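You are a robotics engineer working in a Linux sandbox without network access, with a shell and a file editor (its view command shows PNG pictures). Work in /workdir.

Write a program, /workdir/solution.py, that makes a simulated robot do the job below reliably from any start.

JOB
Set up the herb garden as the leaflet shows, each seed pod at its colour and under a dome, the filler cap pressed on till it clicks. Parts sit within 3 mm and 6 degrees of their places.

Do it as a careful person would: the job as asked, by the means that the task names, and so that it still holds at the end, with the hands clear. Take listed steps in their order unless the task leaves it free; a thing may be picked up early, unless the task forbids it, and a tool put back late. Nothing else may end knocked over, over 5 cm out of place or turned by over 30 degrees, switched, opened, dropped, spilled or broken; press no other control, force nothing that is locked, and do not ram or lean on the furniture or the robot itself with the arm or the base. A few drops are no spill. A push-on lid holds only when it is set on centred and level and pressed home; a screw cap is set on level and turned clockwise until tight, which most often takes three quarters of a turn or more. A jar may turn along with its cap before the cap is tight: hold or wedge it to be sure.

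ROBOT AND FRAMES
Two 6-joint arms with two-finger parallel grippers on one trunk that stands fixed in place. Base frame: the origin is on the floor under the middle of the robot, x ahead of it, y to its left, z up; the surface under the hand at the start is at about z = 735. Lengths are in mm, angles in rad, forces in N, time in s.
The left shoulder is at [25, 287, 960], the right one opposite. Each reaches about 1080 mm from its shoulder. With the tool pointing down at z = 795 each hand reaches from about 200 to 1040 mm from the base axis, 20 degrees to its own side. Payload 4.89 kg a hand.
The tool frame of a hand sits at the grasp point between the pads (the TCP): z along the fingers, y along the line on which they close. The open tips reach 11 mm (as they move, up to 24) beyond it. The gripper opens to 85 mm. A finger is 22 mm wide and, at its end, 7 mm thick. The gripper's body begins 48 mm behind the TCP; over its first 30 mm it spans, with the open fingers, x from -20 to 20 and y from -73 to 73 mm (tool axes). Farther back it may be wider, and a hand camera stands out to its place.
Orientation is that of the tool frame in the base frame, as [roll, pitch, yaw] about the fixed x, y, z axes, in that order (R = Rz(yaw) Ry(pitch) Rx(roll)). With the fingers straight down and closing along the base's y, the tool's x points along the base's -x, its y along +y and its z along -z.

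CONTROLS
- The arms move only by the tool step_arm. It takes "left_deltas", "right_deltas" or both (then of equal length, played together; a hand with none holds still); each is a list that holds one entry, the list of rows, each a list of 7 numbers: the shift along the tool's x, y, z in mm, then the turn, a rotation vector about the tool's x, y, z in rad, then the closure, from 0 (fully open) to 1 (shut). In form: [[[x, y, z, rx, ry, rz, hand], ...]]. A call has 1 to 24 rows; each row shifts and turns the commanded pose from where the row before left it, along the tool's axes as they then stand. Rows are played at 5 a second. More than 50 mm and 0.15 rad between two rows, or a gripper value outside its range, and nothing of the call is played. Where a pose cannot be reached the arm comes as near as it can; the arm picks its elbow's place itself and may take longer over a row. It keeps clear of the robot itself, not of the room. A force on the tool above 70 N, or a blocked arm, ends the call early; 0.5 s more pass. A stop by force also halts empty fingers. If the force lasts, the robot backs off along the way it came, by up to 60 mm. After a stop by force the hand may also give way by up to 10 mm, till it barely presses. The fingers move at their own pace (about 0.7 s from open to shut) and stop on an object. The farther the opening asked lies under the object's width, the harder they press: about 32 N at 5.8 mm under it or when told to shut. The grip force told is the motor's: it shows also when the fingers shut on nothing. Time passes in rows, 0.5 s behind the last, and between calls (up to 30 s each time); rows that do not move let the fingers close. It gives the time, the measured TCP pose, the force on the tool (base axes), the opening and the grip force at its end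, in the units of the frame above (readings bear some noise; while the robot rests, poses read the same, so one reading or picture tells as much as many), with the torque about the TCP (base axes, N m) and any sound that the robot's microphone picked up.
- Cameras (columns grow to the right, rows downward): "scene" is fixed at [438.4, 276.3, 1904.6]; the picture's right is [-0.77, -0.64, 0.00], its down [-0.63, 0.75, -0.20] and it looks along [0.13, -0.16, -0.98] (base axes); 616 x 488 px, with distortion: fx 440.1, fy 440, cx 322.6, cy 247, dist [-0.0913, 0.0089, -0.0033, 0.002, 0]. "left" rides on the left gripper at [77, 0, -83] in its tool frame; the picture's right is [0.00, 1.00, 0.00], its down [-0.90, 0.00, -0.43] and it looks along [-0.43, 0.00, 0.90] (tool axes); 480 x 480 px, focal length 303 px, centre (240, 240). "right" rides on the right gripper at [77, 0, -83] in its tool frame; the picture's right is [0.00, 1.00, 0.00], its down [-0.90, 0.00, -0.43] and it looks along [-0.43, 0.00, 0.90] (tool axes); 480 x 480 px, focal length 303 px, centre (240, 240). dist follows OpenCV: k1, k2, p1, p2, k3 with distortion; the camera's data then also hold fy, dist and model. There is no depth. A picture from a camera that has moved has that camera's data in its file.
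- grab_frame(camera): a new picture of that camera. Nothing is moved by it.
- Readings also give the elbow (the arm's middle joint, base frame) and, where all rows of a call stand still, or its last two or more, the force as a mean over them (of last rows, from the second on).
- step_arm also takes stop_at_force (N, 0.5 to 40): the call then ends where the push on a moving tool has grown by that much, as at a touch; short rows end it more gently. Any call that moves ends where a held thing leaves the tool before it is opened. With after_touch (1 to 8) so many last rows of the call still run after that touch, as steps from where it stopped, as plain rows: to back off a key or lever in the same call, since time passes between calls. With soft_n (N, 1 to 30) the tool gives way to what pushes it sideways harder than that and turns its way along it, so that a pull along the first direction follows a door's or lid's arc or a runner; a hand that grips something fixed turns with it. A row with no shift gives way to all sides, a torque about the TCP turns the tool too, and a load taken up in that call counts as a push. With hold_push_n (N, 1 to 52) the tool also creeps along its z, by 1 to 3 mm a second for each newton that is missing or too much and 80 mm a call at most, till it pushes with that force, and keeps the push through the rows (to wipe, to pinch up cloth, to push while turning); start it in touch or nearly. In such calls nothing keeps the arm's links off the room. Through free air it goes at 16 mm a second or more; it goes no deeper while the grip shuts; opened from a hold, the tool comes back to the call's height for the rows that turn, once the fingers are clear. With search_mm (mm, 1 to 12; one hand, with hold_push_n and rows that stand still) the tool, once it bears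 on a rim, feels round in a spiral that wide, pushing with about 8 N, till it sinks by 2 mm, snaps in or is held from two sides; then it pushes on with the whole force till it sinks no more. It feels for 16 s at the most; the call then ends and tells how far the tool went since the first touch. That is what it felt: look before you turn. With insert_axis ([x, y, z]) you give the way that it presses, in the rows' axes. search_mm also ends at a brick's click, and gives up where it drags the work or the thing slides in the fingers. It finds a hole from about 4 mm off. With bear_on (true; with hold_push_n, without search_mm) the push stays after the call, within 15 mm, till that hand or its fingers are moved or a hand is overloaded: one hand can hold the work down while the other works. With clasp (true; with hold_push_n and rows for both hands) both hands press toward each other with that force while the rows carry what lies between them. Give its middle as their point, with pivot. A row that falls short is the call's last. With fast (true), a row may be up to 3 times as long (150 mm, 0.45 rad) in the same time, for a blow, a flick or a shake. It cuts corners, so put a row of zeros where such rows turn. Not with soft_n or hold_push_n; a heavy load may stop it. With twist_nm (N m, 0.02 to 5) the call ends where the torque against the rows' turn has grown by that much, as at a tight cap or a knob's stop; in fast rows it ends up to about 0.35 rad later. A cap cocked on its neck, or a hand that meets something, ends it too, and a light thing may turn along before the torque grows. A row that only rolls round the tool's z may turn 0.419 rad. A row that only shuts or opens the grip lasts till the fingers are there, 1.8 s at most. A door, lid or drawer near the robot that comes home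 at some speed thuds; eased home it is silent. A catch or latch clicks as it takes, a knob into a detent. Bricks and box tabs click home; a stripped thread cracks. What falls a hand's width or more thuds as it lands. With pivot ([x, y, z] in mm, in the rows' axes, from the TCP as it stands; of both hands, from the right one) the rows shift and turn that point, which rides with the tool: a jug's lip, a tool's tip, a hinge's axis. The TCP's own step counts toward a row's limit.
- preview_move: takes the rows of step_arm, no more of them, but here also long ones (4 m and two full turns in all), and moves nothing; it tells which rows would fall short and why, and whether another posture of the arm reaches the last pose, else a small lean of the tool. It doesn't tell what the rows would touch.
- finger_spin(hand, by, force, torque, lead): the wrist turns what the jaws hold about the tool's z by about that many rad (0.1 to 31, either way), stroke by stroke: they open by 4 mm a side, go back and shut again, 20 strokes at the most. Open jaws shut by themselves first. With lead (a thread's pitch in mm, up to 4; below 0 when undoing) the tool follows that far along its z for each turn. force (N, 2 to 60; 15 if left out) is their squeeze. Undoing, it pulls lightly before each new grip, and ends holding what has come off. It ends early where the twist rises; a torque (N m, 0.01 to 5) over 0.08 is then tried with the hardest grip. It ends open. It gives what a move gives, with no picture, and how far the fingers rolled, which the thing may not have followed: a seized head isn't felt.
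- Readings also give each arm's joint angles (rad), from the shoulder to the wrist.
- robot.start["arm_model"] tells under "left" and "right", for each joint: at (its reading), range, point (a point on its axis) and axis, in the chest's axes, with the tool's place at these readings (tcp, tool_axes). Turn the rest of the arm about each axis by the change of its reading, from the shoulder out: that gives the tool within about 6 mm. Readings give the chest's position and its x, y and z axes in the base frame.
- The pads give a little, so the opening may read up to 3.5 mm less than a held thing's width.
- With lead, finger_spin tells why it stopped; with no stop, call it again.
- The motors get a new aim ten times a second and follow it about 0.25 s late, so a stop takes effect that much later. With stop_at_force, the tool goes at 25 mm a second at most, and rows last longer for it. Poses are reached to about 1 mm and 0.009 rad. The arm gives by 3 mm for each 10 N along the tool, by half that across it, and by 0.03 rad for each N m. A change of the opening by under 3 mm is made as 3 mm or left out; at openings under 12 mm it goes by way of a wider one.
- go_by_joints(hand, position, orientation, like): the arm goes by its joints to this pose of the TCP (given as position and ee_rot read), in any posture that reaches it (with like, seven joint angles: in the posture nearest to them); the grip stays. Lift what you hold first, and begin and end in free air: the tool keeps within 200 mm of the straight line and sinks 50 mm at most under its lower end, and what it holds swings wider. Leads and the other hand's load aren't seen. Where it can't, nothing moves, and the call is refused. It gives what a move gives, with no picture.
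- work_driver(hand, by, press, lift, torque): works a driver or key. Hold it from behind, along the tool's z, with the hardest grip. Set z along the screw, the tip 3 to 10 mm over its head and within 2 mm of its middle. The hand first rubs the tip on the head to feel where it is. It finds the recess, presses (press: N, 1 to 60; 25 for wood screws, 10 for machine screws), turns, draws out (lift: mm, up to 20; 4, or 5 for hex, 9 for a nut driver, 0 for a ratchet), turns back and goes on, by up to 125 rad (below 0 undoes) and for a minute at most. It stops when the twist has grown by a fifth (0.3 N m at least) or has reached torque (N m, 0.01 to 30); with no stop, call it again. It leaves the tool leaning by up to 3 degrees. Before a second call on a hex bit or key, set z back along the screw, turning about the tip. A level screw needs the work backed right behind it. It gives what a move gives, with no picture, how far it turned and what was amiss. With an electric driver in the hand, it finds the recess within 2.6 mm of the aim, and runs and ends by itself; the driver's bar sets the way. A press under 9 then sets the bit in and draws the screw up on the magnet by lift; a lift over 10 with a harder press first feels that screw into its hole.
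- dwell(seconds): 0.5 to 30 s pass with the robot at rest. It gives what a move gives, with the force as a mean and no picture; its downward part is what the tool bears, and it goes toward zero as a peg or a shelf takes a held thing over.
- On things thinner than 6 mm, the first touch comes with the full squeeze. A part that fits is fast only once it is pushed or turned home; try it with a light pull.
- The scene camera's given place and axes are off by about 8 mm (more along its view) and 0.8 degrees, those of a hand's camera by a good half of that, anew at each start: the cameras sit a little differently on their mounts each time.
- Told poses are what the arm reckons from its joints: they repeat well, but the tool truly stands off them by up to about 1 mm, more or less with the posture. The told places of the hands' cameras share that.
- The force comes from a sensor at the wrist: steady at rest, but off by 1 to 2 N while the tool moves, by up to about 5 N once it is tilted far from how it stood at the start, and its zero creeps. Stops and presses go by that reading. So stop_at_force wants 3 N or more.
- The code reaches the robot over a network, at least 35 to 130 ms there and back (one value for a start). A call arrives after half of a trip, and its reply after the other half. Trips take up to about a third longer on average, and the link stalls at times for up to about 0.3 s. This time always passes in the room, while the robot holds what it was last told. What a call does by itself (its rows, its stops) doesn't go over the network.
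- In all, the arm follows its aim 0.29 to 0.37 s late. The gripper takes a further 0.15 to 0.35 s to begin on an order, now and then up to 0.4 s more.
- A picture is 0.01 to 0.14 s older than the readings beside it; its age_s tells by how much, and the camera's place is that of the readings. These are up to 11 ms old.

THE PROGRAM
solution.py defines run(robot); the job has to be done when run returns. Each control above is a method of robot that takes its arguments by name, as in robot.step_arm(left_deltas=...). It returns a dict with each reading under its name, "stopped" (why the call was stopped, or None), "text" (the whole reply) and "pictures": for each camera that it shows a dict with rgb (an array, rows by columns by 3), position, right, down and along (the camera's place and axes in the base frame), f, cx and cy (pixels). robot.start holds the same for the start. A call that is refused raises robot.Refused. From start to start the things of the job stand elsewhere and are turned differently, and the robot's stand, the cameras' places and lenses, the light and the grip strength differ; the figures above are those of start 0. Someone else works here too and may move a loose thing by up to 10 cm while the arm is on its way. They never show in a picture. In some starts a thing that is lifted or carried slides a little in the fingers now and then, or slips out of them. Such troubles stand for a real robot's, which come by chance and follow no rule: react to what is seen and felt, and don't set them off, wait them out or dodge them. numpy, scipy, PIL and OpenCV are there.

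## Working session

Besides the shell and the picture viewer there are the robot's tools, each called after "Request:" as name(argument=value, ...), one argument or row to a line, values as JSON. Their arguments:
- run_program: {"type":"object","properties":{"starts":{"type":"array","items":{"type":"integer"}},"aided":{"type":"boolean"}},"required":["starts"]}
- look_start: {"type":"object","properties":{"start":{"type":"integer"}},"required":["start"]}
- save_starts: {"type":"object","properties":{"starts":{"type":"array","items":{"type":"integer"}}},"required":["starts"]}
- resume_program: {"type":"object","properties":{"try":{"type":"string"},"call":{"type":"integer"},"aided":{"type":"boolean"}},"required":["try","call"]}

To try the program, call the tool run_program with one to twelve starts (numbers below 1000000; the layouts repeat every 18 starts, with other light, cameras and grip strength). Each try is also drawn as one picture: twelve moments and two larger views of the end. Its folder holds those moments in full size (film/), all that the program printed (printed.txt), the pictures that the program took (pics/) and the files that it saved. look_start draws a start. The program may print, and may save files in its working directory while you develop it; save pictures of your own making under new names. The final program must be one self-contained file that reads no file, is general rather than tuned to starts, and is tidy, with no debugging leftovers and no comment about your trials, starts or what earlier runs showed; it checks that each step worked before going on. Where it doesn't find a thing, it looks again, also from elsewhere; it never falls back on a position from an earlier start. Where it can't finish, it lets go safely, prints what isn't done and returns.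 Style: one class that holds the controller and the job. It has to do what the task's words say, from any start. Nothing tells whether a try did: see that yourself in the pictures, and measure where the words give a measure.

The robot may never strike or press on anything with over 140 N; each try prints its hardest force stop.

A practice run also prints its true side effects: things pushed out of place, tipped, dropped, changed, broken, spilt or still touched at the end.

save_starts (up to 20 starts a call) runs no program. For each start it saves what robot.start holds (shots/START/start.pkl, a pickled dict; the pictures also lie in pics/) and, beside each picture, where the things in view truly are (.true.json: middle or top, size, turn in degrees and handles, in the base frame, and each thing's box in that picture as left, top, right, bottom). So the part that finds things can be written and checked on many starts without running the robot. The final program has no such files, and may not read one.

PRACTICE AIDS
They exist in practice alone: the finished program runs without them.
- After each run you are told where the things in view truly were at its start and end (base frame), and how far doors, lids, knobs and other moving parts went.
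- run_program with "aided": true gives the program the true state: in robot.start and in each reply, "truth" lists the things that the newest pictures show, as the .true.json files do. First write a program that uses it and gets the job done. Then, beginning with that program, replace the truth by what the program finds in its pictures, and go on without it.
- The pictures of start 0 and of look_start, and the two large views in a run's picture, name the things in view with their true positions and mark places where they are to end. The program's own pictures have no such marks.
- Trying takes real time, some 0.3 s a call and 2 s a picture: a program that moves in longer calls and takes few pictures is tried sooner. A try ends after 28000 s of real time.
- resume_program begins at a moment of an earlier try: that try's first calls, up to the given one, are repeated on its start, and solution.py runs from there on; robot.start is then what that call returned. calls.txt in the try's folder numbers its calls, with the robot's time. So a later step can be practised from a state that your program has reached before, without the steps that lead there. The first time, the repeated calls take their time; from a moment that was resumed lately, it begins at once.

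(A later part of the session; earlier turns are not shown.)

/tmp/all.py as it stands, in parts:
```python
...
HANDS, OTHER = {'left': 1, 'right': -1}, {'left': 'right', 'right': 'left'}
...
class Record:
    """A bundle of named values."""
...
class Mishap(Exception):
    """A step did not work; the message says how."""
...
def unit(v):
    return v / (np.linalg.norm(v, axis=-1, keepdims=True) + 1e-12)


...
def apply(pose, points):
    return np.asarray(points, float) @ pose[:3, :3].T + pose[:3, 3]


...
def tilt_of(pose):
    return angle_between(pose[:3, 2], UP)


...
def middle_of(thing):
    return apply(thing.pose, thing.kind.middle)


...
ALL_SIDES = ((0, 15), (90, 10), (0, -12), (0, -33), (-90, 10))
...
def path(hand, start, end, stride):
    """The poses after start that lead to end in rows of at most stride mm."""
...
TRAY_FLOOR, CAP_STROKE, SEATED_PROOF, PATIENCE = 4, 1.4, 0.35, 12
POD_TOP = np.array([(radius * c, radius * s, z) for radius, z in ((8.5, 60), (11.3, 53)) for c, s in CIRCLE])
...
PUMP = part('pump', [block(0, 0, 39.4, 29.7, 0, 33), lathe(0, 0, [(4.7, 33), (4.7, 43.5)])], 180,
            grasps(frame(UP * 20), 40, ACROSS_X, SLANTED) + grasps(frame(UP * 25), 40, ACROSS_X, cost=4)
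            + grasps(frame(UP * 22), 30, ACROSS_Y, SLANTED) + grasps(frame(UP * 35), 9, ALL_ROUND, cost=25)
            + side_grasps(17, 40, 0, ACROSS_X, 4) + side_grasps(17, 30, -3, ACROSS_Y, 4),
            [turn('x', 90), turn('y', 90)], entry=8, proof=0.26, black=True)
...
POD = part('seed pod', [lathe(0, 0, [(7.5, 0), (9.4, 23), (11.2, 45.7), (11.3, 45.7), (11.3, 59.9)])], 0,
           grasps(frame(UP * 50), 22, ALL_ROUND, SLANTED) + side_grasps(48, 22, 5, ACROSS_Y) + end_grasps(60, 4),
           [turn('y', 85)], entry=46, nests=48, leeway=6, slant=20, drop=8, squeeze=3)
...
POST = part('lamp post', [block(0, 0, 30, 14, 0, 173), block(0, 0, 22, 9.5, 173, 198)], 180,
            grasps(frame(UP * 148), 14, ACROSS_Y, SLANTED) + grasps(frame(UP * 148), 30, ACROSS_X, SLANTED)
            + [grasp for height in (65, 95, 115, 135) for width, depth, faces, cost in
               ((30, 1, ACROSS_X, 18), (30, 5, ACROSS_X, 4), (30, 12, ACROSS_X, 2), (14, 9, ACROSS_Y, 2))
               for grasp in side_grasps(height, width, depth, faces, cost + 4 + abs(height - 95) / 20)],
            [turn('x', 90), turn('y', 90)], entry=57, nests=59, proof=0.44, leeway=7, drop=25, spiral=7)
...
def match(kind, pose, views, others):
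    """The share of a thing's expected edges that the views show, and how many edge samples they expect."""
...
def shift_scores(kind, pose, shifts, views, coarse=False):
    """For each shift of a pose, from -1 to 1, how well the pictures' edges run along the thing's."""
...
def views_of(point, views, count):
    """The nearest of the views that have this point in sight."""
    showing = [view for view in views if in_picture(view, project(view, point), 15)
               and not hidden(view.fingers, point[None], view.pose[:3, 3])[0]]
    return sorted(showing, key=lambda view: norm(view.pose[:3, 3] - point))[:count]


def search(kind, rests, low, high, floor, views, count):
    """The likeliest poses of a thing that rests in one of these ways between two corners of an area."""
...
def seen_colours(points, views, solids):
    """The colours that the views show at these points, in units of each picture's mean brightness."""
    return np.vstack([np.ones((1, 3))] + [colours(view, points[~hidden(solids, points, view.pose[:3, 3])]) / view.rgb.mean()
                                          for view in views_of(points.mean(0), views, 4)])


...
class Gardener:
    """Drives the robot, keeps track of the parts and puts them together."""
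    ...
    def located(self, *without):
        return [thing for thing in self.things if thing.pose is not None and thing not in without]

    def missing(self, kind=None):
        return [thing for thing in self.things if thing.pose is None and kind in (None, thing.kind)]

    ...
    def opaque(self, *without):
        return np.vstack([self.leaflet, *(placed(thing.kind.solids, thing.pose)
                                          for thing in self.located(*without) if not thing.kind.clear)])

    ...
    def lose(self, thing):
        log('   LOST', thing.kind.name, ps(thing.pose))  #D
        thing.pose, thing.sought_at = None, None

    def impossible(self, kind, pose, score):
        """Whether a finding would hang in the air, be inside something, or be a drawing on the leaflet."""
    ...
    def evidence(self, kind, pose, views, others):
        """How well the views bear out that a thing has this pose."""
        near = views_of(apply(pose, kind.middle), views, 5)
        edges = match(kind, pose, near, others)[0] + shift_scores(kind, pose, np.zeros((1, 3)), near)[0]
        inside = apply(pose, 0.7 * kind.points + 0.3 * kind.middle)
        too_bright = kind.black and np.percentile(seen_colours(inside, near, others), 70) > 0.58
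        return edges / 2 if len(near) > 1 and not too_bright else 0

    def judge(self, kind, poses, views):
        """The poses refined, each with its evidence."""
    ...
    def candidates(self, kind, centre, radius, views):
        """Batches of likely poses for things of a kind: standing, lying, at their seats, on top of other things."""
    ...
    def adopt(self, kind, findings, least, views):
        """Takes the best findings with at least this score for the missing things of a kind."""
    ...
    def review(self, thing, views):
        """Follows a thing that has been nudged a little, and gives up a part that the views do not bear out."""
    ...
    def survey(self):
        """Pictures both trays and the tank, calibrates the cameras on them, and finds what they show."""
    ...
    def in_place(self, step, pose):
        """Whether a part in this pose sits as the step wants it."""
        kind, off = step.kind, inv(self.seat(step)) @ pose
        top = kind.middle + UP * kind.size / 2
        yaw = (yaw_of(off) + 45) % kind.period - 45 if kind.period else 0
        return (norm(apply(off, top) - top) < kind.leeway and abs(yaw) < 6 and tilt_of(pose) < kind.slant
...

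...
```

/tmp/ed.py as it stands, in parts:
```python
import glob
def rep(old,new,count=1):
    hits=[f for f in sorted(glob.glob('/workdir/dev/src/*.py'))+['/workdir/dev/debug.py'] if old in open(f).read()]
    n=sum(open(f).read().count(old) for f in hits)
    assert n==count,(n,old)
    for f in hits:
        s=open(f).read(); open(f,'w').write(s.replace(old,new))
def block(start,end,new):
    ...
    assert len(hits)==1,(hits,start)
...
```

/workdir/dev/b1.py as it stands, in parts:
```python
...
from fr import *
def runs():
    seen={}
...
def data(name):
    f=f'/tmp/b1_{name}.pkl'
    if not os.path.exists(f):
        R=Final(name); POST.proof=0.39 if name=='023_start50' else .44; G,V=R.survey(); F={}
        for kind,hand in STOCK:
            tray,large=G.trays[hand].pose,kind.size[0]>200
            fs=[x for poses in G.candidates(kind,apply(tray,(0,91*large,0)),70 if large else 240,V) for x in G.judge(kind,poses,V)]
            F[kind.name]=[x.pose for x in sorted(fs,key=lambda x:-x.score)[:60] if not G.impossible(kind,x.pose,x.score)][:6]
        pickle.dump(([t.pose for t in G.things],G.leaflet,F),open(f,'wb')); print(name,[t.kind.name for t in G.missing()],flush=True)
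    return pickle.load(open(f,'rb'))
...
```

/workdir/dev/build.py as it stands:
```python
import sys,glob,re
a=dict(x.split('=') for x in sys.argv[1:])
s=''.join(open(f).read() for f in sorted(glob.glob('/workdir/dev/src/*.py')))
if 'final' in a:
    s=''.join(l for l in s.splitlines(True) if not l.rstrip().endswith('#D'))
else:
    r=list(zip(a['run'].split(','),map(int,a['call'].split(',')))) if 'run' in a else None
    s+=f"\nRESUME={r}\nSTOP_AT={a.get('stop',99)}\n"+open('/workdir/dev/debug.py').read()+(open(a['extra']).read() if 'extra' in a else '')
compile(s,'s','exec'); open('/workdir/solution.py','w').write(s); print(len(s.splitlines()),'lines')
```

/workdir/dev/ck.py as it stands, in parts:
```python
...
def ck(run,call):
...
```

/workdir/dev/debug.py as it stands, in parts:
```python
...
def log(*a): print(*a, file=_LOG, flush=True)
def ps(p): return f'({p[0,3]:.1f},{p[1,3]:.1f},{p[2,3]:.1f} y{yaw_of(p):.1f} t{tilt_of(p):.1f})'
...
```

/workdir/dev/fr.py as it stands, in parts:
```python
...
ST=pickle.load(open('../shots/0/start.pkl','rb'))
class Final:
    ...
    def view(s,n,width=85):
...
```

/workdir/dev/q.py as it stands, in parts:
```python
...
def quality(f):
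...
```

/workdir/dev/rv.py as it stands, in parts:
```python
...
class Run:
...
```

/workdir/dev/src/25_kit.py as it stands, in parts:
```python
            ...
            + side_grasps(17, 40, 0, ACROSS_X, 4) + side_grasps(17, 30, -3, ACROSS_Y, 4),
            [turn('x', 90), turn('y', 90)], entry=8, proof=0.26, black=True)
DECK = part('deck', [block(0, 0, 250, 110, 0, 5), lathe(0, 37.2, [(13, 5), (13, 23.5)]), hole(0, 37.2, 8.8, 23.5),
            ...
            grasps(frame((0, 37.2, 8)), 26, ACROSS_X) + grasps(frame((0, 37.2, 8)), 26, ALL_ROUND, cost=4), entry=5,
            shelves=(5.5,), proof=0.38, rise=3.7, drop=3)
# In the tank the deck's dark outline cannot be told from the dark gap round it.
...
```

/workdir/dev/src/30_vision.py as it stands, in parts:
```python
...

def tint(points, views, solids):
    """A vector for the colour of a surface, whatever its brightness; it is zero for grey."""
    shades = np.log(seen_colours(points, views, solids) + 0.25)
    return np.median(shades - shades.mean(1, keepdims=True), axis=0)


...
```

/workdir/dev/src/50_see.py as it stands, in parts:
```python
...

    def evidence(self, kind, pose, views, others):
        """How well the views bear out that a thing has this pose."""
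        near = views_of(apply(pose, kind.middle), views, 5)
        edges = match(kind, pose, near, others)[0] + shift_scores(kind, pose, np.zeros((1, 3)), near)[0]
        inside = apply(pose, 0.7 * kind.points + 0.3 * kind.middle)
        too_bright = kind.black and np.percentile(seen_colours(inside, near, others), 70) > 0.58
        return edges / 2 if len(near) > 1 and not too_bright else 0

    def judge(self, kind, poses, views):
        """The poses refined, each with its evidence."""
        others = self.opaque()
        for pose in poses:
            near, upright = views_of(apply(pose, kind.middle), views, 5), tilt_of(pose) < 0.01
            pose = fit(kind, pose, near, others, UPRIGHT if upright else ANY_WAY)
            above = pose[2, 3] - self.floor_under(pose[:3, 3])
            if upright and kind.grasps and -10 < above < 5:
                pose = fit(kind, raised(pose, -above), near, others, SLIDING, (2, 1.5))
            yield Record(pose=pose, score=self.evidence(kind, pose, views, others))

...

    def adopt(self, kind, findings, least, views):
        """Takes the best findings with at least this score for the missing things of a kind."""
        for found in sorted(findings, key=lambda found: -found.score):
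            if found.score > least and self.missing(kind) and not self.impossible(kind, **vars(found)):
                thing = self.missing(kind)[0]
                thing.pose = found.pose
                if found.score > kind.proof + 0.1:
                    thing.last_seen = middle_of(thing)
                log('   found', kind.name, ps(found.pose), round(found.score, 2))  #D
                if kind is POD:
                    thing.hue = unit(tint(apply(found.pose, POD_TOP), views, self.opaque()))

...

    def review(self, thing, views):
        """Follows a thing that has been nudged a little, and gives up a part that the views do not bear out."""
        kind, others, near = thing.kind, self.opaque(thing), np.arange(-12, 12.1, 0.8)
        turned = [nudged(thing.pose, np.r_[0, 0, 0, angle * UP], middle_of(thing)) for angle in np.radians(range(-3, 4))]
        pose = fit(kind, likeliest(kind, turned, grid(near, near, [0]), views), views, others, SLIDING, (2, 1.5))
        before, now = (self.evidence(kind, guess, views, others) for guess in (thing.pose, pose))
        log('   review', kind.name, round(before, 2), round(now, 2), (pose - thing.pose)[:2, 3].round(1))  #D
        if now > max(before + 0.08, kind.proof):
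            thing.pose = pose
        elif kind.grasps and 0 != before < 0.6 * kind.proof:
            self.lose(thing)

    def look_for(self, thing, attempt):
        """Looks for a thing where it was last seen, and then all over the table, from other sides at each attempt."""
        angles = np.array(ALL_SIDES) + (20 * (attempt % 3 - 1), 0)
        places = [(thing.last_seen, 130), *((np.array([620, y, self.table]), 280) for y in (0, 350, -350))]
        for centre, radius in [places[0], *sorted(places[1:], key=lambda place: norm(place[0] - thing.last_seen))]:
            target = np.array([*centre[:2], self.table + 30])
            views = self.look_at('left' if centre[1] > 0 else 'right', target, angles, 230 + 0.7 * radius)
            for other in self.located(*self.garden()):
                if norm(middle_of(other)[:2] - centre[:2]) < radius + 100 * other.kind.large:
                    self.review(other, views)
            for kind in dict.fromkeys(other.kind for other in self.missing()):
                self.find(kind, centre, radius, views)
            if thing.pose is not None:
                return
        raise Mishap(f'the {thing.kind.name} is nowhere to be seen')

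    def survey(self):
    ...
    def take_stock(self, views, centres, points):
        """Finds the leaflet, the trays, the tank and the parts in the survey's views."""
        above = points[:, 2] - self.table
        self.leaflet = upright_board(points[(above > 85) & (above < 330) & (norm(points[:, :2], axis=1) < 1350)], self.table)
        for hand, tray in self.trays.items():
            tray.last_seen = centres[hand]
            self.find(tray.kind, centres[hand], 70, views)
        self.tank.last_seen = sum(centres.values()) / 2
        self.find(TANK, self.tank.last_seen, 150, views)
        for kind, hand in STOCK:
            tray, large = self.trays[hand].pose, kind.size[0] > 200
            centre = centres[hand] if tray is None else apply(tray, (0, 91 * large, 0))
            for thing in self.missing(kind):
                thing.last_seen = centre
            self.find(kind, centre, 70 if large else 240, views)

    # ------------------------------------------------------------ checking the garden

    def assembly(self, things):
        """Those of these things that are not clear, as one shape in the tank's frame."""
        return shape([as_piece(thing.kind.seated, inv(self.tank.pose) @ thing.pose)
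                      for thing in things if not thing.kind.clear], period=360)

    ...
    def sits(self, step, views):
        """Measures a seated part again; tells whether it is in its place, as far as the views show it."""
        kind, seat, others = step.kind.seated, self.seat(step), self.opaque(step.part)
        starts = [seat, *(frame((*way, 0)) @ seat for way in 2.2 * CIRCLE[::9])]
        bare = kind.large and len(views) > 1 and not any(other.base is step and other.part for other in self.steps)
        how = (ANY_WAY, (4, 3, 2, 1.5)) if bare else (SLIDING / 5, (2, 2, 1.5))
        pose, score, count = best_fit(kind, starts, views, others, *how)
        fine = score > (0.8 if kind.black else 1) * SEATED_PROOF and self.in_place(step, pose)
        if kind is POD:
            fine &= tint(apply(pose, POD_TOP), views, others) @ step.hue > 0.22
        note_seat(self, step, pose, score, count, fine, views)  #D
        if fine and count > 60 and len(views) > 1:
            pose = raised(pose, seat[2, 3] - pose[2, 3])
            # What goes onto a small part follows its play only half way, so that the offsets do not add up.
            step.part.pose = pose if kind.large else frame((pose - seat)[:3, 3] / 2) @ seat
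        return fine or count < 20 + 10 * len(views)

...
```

```bash
cd /workdir/dev && cat > /tmp/e.py <<'EOF'
import sys; sys.path.insert(0,'/workdir/dev')
from ed import *
block('    def evidence(self','    def judge(self','''    def evidence(self, kind, pose, views, others, wanted=1):
        """How well the views bear out that a thing has this pose; less if they show fewer edge samples than wanted."""
        near = views_of(apply(pose, kind.middle), views, 5)
        score, count = match(kind, pose, near, others)
        score = (score + shift_scores(kind, pose, np.zeros((1, 3)), near)[0]) / 2 * min(count / wanted, 1)
        return score if len(near) > 1 and not too_bright(kind, pose, near, others) else 0

''')
rep("yield Record(pose=pose, score=self.evidence(kind, pose, views, others))","yield Record(pose=pose, score=self.evidence(kind, pose, views, others, 130), views=views)")
block('    def adopt(self','    def review(self','''    def adopt(self, kind, findings, least):
        """Takes the best findings with at least this score for the missing things of a kind."""
        for found in sorted(findings, key=lambda found: -found.score):
            if found.score > least and self.missing(kind) and not self.impossible(kind, found.pose, found.score):
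                thing = self.missing(kind)[0]
                thing.pose, thing.margin = found.pose, found.score - kind.proof
                if thing.margin > 0.1:
                    thing.last_seen = middle_of(thing)
                log('   found', kind.name, ps(found.pose), round(found.score, 2))  #D
                if kind is POD:
                    thing.hue = unit(tint(apply(found.pose, POD_TOP), found.views, self.opaque()))

    def find(self, kind, centre, radius, views):
        """Looks in the views for the missing things of a kind; gives all that it has weighed."""
        findings = []
        for poses in self.candidates(kind, centre, radius, views) if self.missing(kind) else ():
            findings += self.judge(kind, poses, views)
            self.adopt(kind, findings, kind.proof + 0.05)
            if not self.missing(kind):
                break
        self.adopt(kind, findings, kind.proof)
        if self.missing(kind): log('   not found', kind.name, [(ps(f.pose), round(f.score, 2)) for f in sorted(findings, key=lambda f: -f.score) if not self.impossible(kind, f.pose, f.score)][:2])  #D
        return findings

''')
rep('''        """Looks for a thing where it was last seen, and then all over the table, from other sides at each attempt."""
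        angles = np.array(ALL_SIDES) + (20 * (attempt % 3 - 1), 0)
''','''        """Looks for a thing where it was last seen, and then all over the table, from other sides at each attempt.

        If it shows clearly nowhere, the best of the faint findings is taken for it.
        """
        angles, faint = np.array(ALL_SIDES) + (20 * (attempt % 3 - 1), 0), []
''')
rep('''            for kind in dict.fromkeys(other.kind for other in self.missing()):
                self.find(kind, centre, radius, views)
            if thing.pose is not None:
                return
        raise Mishap(f'the {thing.kind.name} is nowhere to be seen')
''','''            kinds = dict.fromkeys(other.kind for other in self.missing())
            findings = {kind: self.find(kind, centre, radius, views) for kind in kinds}
            if thing.pose is not None:
                return
            faint += findings[thing.kind]
        self.adopt(thing.kind, faint, 0.8 * thing.kind.proof)
        if thing.pose is None:
            raise Mishap(f'the {thing.kind.name} is nowhere to be seen')
''')
rep('''            self.find(kind, centre, 70 if large else 240, views)
''','''            self.find(kind, centre, 70 if large else 240, views)
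        # A part that shows only faintly, or not from end to end, is left to a closer look of its own.
        for thing in self.located(self.tank, *self.trays.values()):
            ends = apply(thing.pose, thing.kind.points[[0, -1]])
            if thing.margin < 0.05 or any(len(views_of(end, views, 2)) < 2 for end in ends):
                thing.last_seen = middle_of(thing)
                self.lose(thing)
''')
rep('''def tint(points, views, solids):''','''def too_bright(kind, pose, views, solids):
    inside = apply(pose, 0.7 * kind.points + 0.3 * kind.middle)
    return kind.black and np.percentile(seen_colours(inside, views, solids), 70) > 0.58


def tint(points, views, solids):''')
rep('''        fine = score > (0.8 if kind.black else 1) * SEATED_PROOF and self.in_place(step, pose)
''','''        shows = score > (0.55 if kind.black else 1) * SEATED_PROOF and not too_bright(kind, pose, views, others)
        fine = shows and self.in_place(step, pose)
''')
rep("entry=8, proof=0.26","entry=8, proof=0.28")
rep("shelves=(5.5,), proof=0.38","shelves=(5.5,), proof=0.41")
EOF
python /tmp/e.py && cat > b7.py <<'EOF'
from b1 import *
for n in runs():
    P,leaf,F=data(n); R=Final(n); V=[R.view(i) for i in range(14)]; G=Gardener(Record(start=ST)); out=[]
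    for t,p in list(zip(G.things,P))[3:]:
        if p is not None:
            c=[len(views_of(e,V,9)) for e in apply(p,t.kind.points[[0,-1]])]
            if min(c)<3: out.append(f'{t.kind.name[-4:]}{c} t{tilt_of(p):.0f}')
    if out: print(n[9:],*out,end='; ')
print(POST.points[[0,-1]])
VERB[0]=1; R=Final('023_start50'); G,V=R.survey()
G.mount=R.mount; V=[R.view(i) for i in range(14,19)]
for k in (POST,PUMP): G.find(k,G.missing(k)[0].last_seen if G.missing(k) else None,130,V)
EOF
python b7.py | grep -vE "pot |pod |dome"
```

```text
17 post[7, 1] t0; 26 post[6, 0] t0; 31 post[5, 2] t0; 35 post[7, 2] t0; 53 post[8, 2] t0; [[-15.    -7.     3.33]
 [ 15.     7.   169.67]]
   found tray (466.5,395.8,734.7 y-94.0 t0.0) 0.61
   found tray (444.4,-234.9,734.9 y-90.2 t0.0) 0.78
   found tank (447.0,90.1,734.9 y-94.0 t0.0) 0.61
   found deck (558.0,388.7,738.7 y-94.2 t0.0) 0.48
   found lamp hood (584.1,-235.1,738.9 y-90.2 t0.0) 0.77
   found filler cap (360.0,289.7,738.7 y0.8 t0.0) 0.72
   found lamp post (352.2,359.7,738.7 y84.2 t0.0) 0.48
   found pump (366.8,428.3,738.7 y62.9 t0.0) 0.38
   LOST lamp post (352.2,359.7,738.7 y84.2 t0.0)
   found lamp post (352.1,359.7,738.7 y84.5 t0.0) 0.51
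```

```bash
cd /workdir/dev && cat > /tmp/e.py <<'EOF'
import sys; sys.path.insert(0,'/workdir/dev')
from ed import *
rep("or not from end to end, is left","or lies partly out of sight, is left")
rep("if thing.margin < 0.05 or any(len(","if thing.margin < 0.05 or tilt_of(thing.pose) > 5 and any(len(")
EOF
python /tmp/e.py; cat ck.py lg.sh ev.sh; grep -n "slipped" ../runs/*/log.txt | cut -c1-120; rm -f /tmp/w*.pkl; seq 0 12 | xargs -P2 -n1 python t6.py | grep "missing" | cut -c1-40 | sort | cut -d']' -f1 | uniq -c
```

```text
from rv import *
import off
class _U(pickle.Unpickler):
    def persistent_load(s, n): return Record if n == 'Record' else KN[n]
def cks(run): return sorted(int(f.split('/')[-1][:-4]) for f in glob.glob(f'/workdir/runs/{run}/ck/*.pkl'))
def ck(run,call):
    G=Gardener.__new__(Gardener); d=_U(open(f'/workdir/runs/{run}/ck/{call}.pkl','rb')).load()
    G.__init__(Record(start=d['reading'])); G.__dict__.update(d); return G
def show(m):
    if m.cost==np.inf: return 'no plan'
    a,b=(angle_between((p@m.grasp.pose)[:3,2],-UP) for p in (m.thing.pose,m.goal))
    return f'plan {m.thing.kind.name}{ps(m.thing.pose)} {"" if m.step else "PARK" + ps(m.goal)} {m.hand} c{m.cost:.0f} ({m.pick.cost:.0f},{m.place.cost:.0f}) w{m.grasp.width} o{m.pick.opening}/{m.place.opening} lean {a:.0f}/{b:.0f}'
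#!/bin/bash
# lg.sh run from to [width]
awk "/== step $2 /{p=1} /== step $3 /{p=0} p" /workdir/runs/$1*/log.txt | grep -v -e 'sits.*x3.*[0-9] $' -e '0.00/0' -e '^left' -e '^right' -e '== ' -e 'stop: stopped in row 3' | sed -e 's/^ *//' -e 's/d=\[0. 0. 0.\] r=\[0. 0. 0.\]//' -e 's/  */ /g' -e 's/stopped in row 3 .*commanded pose is now the measured one \[.time: [0-9.]*.,/SANK/' -e 's/the [a-z]* tool went since the first touch//' | uniq | cut -c1-${4:-120}
#!/bin/bash
# ev.sh run [n] : events only
awk '/== step/{k=$3} /MISHAP|LOST|SHORT|search|thud|square|Traceback|no plan|stop: .*(left the tool|blocked|70 N)/{print k": "$0} /sits.*BAD/{split($0,a,"/"); split(a[2],b," "); if (b[1]>=50 && !(k>13 && /seed pod/)) print k": "$0} /touch/{if ($2>2.5||$2<-3) print k": "$1,$2}' /workdir/runs/$1/log.txt | sed -e 's/  */ /g' | cut -c1-110 | uniq | head -${2:-30}
../runs/011_start0/log.txt:40:   MISHAP the pump slipped out of the fingers
../runs/012_start9/log.txt:54:   MISHAP the pump slipped out of the fingers
../runs/013_start3/log.txt:179:   MISHAP the net pot slipped out of the fingers
../runs/013_start4/log.txt:40:   MISHAP the pump slipped out of the fingers
../runs/015_start19/log.txt:143:   MISHAP the net pot slipped out of the fingers
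../runs/015_start19/log.txt:460:   MISHAP the lamp hood slipped out of the fingers
../runs/018_start27/log.txt:40:   MISHAP the pump slipped out of the fingers
../runs/019_start32/log.txt:40:   MISHAP the pump slipped out of the fingers
../runs/021_start45/log.txt:40:   MISHAP the pump slipped out of the fingers
     13    missing [
```

Request:
save_starts(
  starts=[100,101,102,103,104,105,106,107,108,109,110,111,112,113,114,115,116,117,118,119],
)

```text
shots/100: start.pkl, pics/000_scene.true.json, pics/000_right.true.json, pics/000_left.true.json
shots/101: start.pkl, pics/000_scene.true.json, pics/000_right.true.json, pics/000_left.true.json
shots/102: start.pkl, pics/000_scene.true.json, pics/000_right.true.json, pics/000_left.true.json
shots/103: start.pkl, pics/000_scene.true.json, pics/000_right.true.json, pics/000_left.true.json
shots/104: start.pkl, pics/000_scene.true.json, pics/000_right.true.json, pics/000_left.true.json
shots/105: start.pkl, pics/000_scene.true.json, pics/000_right.true.json, pics/000_left.true.json
shots/106: start.pkl, pics/000_scene.true.json, pics/000_right.true.json, pics/000_left.true.json
shots/107: start.pkl, pics/000_scene.true.json, pics/000_right.true.json, pics/000_left.true.json
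shots/108: start.pkl, pics/000_scene.true.json, pics/000_right.true.json, pics/000_left.true.json
shots/109: start.pkl, pics/000_scene.true.json, pics/000_right.true.json, pics/000_left.true.json
shots/110: start.pkl, pics/000_scene.true.json, pics/000_right.true.json, pics/000_left.true.json
shots/111: start.pkl, pics/000_scene.true.json, pics/000_right.true.json, pics/000_left.true.json
shots/112: start.pkl, pics/000_scene.true.json, pics/000_right.true.json, pics/000_left.true.json
shots/113: start.pkl, pics/000_scene.true.json, pics/000_right.true.json, pics/000_left.true.json
shots/114: start.pkl, pics/000_scene.true.json, pics/000_right.true.json, pics/000_left.true.json
shots/115: start.pkl, pics/000_scene.true.json, pics/000_right.true.json, pics/000_left.true.json
shots/116: start.pkl, pics/000_scene.true.json, pics/000_right.true.json, pics/000_left.true.json
shots/117: start.pkl, pics/000_scene.true.json, pics/000_right.true.json, pics/000_left.true.json
shots/118: start.pkl, pics/000_scene.true.json, pics/000_right.true.json, pics/000_left.true.json
shots/119: start.pkl, pics/000_scene.true.json, pics/000_right.true.json, pics/000_left.true.json
```

Request:
save_starts(
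  starts=[120,121,122,123,124,125,126,127,128,129,130,131,132,133,134,135,136,137,138,139],
)

```text
shots/120: start.pkl, pics/000_scene.true.json, pics/000_right.true.json, pics/000_left.true.json
shots/121: start.pkl, pics/000_scene.true.json, pics/000_right.true.json, pics/000_left.true.json
shots/122: start.pkl, pics/000_scene.true.json, pics/000_right.true.json, pics/000_left.true.json
shots/123: start.pkl, pics/000_scene.true.json, pics/000_right.true.json, pics/000_left.true.json
shots/124: start.pkl, pics/000_scene.true.json, pics/000_right.true.json, pics/000_left.true.json
shots/125: start.pkl, pics/000_scene.true.json, pics/000_right.true.json, pics/000_left.true.json
shots/126: start.pkl, pics/000_scene.true.json, pics/000_right.true.json, pics/000_left.true.json
shots/127: start.pkl, pics/000_scene.true.json, pics/000_right.true.json, pics/000_left.true.json
shots/128: start.pkl, pics/000_scene.true.json, pics/000_right.true.json, pics/000_left.true.json
shots/129: start.pkl, pics/000_scene.true.json, pics/000_right.true.json, pics/000_left.true.json
shots/130: start.pkl, pics/000_scene.true.json, pics/000_right.true.json, pics/000_left.true.json
shots/131: start.pkl, pics/000_scene.true.json, pics/000_right.true.json, pics/000_left.true.json
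shots/132: start.pkl, pics/000_scene.true.json, pics/000_right.true.json, pics/000_left.true.json
shots/133: start.pkl, pics/000_scene.true.json, pics/000_right.true.json, pics/000_left.true.json
shots/134: start.pkl, pics/000_scene.true.json, pics/000_right.true.json, pics/000_left.true.json
shots/135: start.pkl, pics/000_scene.true.json, pics/000_right.true.json, pics/000_left.true.json
shots/136: start.pkl, pics/000_scene.true.json, pics/000_right.true.json, pics/000_left.true.json
shots/137: start.pkl, pics/000_scene.true.json, pics/000_right.true.json, pics/000_left.true.json
shots/138: start.pkl, pics/000_scene.true.json, pics/000_right.true.json, pics/000_left.true.json
shots/139: start.pkl, pics/000_scene.true.json, pics/000_right.true.json, pics/000_left.true.json
```

Request:
save_starts(
  starts=[140,141,142,143,144,145,146,147,148,149,150,151,152,153,154,155,156,157,158,159],
)

```text
shots/140: start.pkl, pics/000_scene.true.json, pics/000_right.true.json, pics/000_left.true.json
shots/141: start.pkl, pics/000_scene.true.json, pics/000_right.true.json, pics/000_left.true.json
shots/142: start.pkl, pics/000_scene.true.json, pics/000_right.true.json, pics/000_left.true.json
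shots/143: start.pkl, pics/000_scene.true.json, pics/000_right.true.json, pics/000_left.true.json
shots/144: start.pkl, pics/000_scene.true.json, pics/000_right.true.json, pics/000_left.true.json
shots/145: start.pkl, pics/000_scene.true.json, pics/000_right.true.json, pics/000_left.true.json
shots/146: start.pkl, pics/000_scene.true.json, pics/000_right.true.json, pics/000_left.true.json
shots/147: start.pkl, pics/000_scene.true.json, pics/000_right.true.json, pics/000_left.true.json
shots/148: start.pkl, pics/000_scene.true.json, pics/000_right.true.json, pics/000_left.true.json
shots/149: start.pkl, pics/000_scene.true.json, pics/000_right.true.json, pics/000_left.true.json
shots/150: start.pkl, pics/000_scene.true.json, pics/000_right.true.json, pics/000_left.true.json
shots/151: start.pkl, pics/000_scene.true.json, pics/000_right.true.json, pics/000_left.true.json
shots/152: start.pkl, pics/000_scene.true.json, pics/000_right.true.json, pics/000_left.true.json
shots/153: start.pkl, pics/000_scene.true.json, pics/000_right.true.json, pics/000_left.true.json
shots/154: start.pkl, pics/000_scene.true.json, pics/000_right.true.json, pics/000_left.true.json
shots/155: start.pkl, pics/000_scene.true.json, pics/000_right.true.json, pics/000_left.true.json
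shots/156: start.pkl, pics/000_scene.true.json, pics/000_right.true.json, pics/000_left.true.json
shots/157: start.pkl, pics/000_scene.true.json, pics/000_right.true.json, pics/000_left.true.json
shots/158: start.pkl, pics/000_scene.true.json, pics/000_right.true.json, pics/000_left.true.json
shots/159: start.pkl, pics/000_scene.true.json, pics/000_right.true.json, pics/000_left.true.json
```

Request:
save_starts(
  starts=[160,161,162,163,164,165,166,167,168,169,170,171,172,173,174,175,176,177,178,179],
)

```text
shots/160: start.pkl, pics/000_scene.true.json, pics/000_right.true.json, pics/000_left.true.json
shots/161: start.pkl, pics/000_scene.true.json, pics/000_right.true.json, pics/000_left.true.json
shots/162: start.pkl, pics/000_scene.true.json, pics/000_right.true.json, pics/000_left.true.json
shots/163: start.pkl, pics/000_scene.true.json, pics/000_right.true.json, pics/000_left.true.json
shots/164: start.pkl, pics/000_scene.true.json, pics/000_right.true.json, pics/000_left.true.json
shots/165: start.pkl, pics/000_scene.true.json, pics/000_right.true.json, pics/000_left.true.json
shots/166: start.pkl, pics/000_scene.true.json, pics/000_right.true.json, pics/000_left.true.json
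shots/167: start.pkl, pics/000_scene.true.json, pics/000_right.true.json, pics/000_left.true.json
shots/168: start.pkl, pics/000_scene.true.json, pics/000_right.true.json, pics/000_left.true.json
shots/169: start.pkl, pics/000_scene.true.json, pics/000_right.true.json, pics/000_left.true.json
shots/170: start.pkl, pics/000_scene.true.json, pics/000_right.true.json, pics/000_left.true.json
shots/171: start.pkl, pics/000_scene.true.json, pics/000_right.true.json, pics/000_left.true.json
shots/172: start.pkl, pics/000_scene.true.json, pics/000_right.true.json, pics/000_left.true.json
shots/173: start.pkl, pics/000_scene.true.json, pics/000_right.true.json, pics/000_left.true.json
shots/174: start.pkl, pics/000_scene.true.json, pics/000_right.true.json, pics/000_left.true.json
shots/175: start.pkl, pics/000_scene.true.json, pics/000_right.true.json, pics/000_left.true.json
shots/176: start.pkl, pics/000_scene.true.json, pics/000_right.true.json, pics/000_left.true.json
shots/177: start.pkl, pics/000_scene.true.json, pics/000_right.true.json, pics/000_left.true.json
shots/178: start.pkl, pics/000_scene.true.json, pics/000_right.true.json, pics/000_left.true.json
shots/179: start.pkl, pics/000_scene.true.json, pics/000_right.true.json, pics/000_left.true.json
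```

```bash
cd /workdir/dev && python - <<'EOF'
from q import *
rows=[]
for s in list(range(100,180)):
    for h in HANDS:
        q=quality(f'../shots/{s}/pics/000_{h}.png'); rows.append((q[1]*(0.5+q[5])/q[0]*100,s,h,np.round(q,1)))
q=quality('../runs/023_start50/pics/000_left.png'); print(q[1]*(0.5+q[5])/q[0]*100)
for h in HANDS:
    for r in sorted([r for r in rows if r[2]==h],key=lambda r:-r[0])[:8 if h=='left' else 4]: print(f'{r[0]:.1f}',r[1],r[1]%18,*r[2:])
EOF
cat > b8.py <<'EOF'
# replays the search after each recorded slip
from ck import *
import re
for run in sys.argv[1:]:
    L=open(f'../runs/{run}/log.txt').read().split('\n'); R=Run(run)
    for i,l in enumerate(L):
        if 'slipped' in l:
            j=next(j for j in range(i,len(L)) if L[j].startswith('== step')); call=int(re.search(r'call (\d+)',L[j])[1]); G=ck(run,call)
            ns=[n for n,m in enumerate(R.meta) if m['call']>call][:5]; V=[R.view(n) for n in ns]; t=G.missing()[0]
            fs=G.find(t.kind,t.last_seen,130,V); p=t.pose; t.pose=None
            rest=[f for f in sorted(fs,key=lambda f:-f.score) if (p is None or norm(apply(f.pose,t.kind.middle)-apply(p,t.kind.middle))>15) and not G.impossible(t.kind,f.pose,f.score)][:1]
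            print(run,t.kind.name,p is not None and (ps(p),round(t.margin+t.kind.proof,2)),'next',[round(float(f.score),2) for f in rest],'was',next(x for x in L[j:] if 'found' in x).strip()[:70],flush=True)
EOF
(python b8.py 011_start0 012_start9 013_start3 013_start4 > /tmp/o1 2>&1 & python b8.py 015_start19 018_start27 019_start32 021_start45 > /tmp/o2 2>&1; wait; cat /tmp/o1 /tmp/o2 | cut -c1-220)
```

```text
4.6269236
4.8 135 9 left [68.2  2.1  1.4  2.2  1.5  1. ]
4.1 106 16 left [63.7  1.7  1.2  1.7  1.2  1. ]
4.0 150 6 left [64.2  1.9  1.3  2.   1.3  0.9]
3.8 121 13 left [77.   2.   1.4  2.1  1.4  0.9]
3.8 179 17 left [73.1  1.8  1.3  1.9  1.3  1. ]
3.6 156 12 left [73.6  1.9  1.3  2.   1.3  0.9]
3.4 123 15 left [85.3  2.   1.4  2.1  1.4  1. ]
3.1 170 8 left [61.1  2.   1.4  2.4  1.4  0.5]
2.8 168 6 right [84.7  2.   1.4  2.3  1.4  0.7]
2.8 127 1 right [91.8  1.8  1.2  1.9  1.2  0.9]
2.7 130 4 right [87.7  2.   1.4  2.3  1.4  0.7]
2.4 138 12 right [92.5  1.8  1.3  2.   1.3  0.7]
011_start0 pump ('(614.8,421.1,738.9 y108.9 t0.0)', np.float64(0.46)) next [] was found pump (614.8,421.1,738.9 y109.0 t0.0) 0.41
Traceback (most recent call last):
  File "/workdir/dev/b8.py", line 8, in <module>
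    j=next(j for j in range(i,len(L)) if L[j].startswith('== step')); call=int(re.search(r'call (\d+)',L[j])[1]); G=ck(run,call)
                                                                                                                    ~~^^^^^^^^^^
  File "/workdir/dev/ck.py", line 7, in ck
    G=Gardener.__new__(Gardener); d=_U(open(f'/workdir/runs/{run}/ck/{call}.pkl','rb')).load()
                                       ~~~~^^^^^^^^^^^^^^^^^^^^^^^^^^^^^^^^^^^^^^^^^^^
FileNotFoundError: [Errno 2] No such file or directory: '/workdir/runs/012_start9/ck/82.pkl'
015_start19 net pot ('(723.2,127.8,746.8 y-72.5 t81.2)', np.float64(0.63)) next [0.31] was found net pot (723.2,127.8,746.8 y-70.8 t81.2) 0.62
015_start19 lamp hood ('(929.9,-322.5,743.0 y-88.0 t0.0)', np.float64(0.69)) next [0.36] was found lamp hood (928.3,-322.9,748.2 y-88.8 t0.0) 0.61
018_start27 pump ('(628.3,48.2,767.3 y-83.3 t109.3)', np.float64(0.49)) next [0.0] was found pump (628.4,50.6,751.9 y93.3 t100.0) 0.35
019_start32 pump ('(375.2,423.8,739.4 y69.6 t0.0)', np.float64(0.43)) next [0.12] was found pump (375.2,423.8,739.4 y69.7 t0.0) 0.37
021_start45 pump ('(517.9,337.4,739.3 y95.8 t0.0)', np.float64(0.39)) next [0.16] was found pump (518.0,337.4,739.3 y95.8 t0.0) 0.33
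```

```bash
cd /workdir/dev && python build.py
```

```text
1812 lines
```

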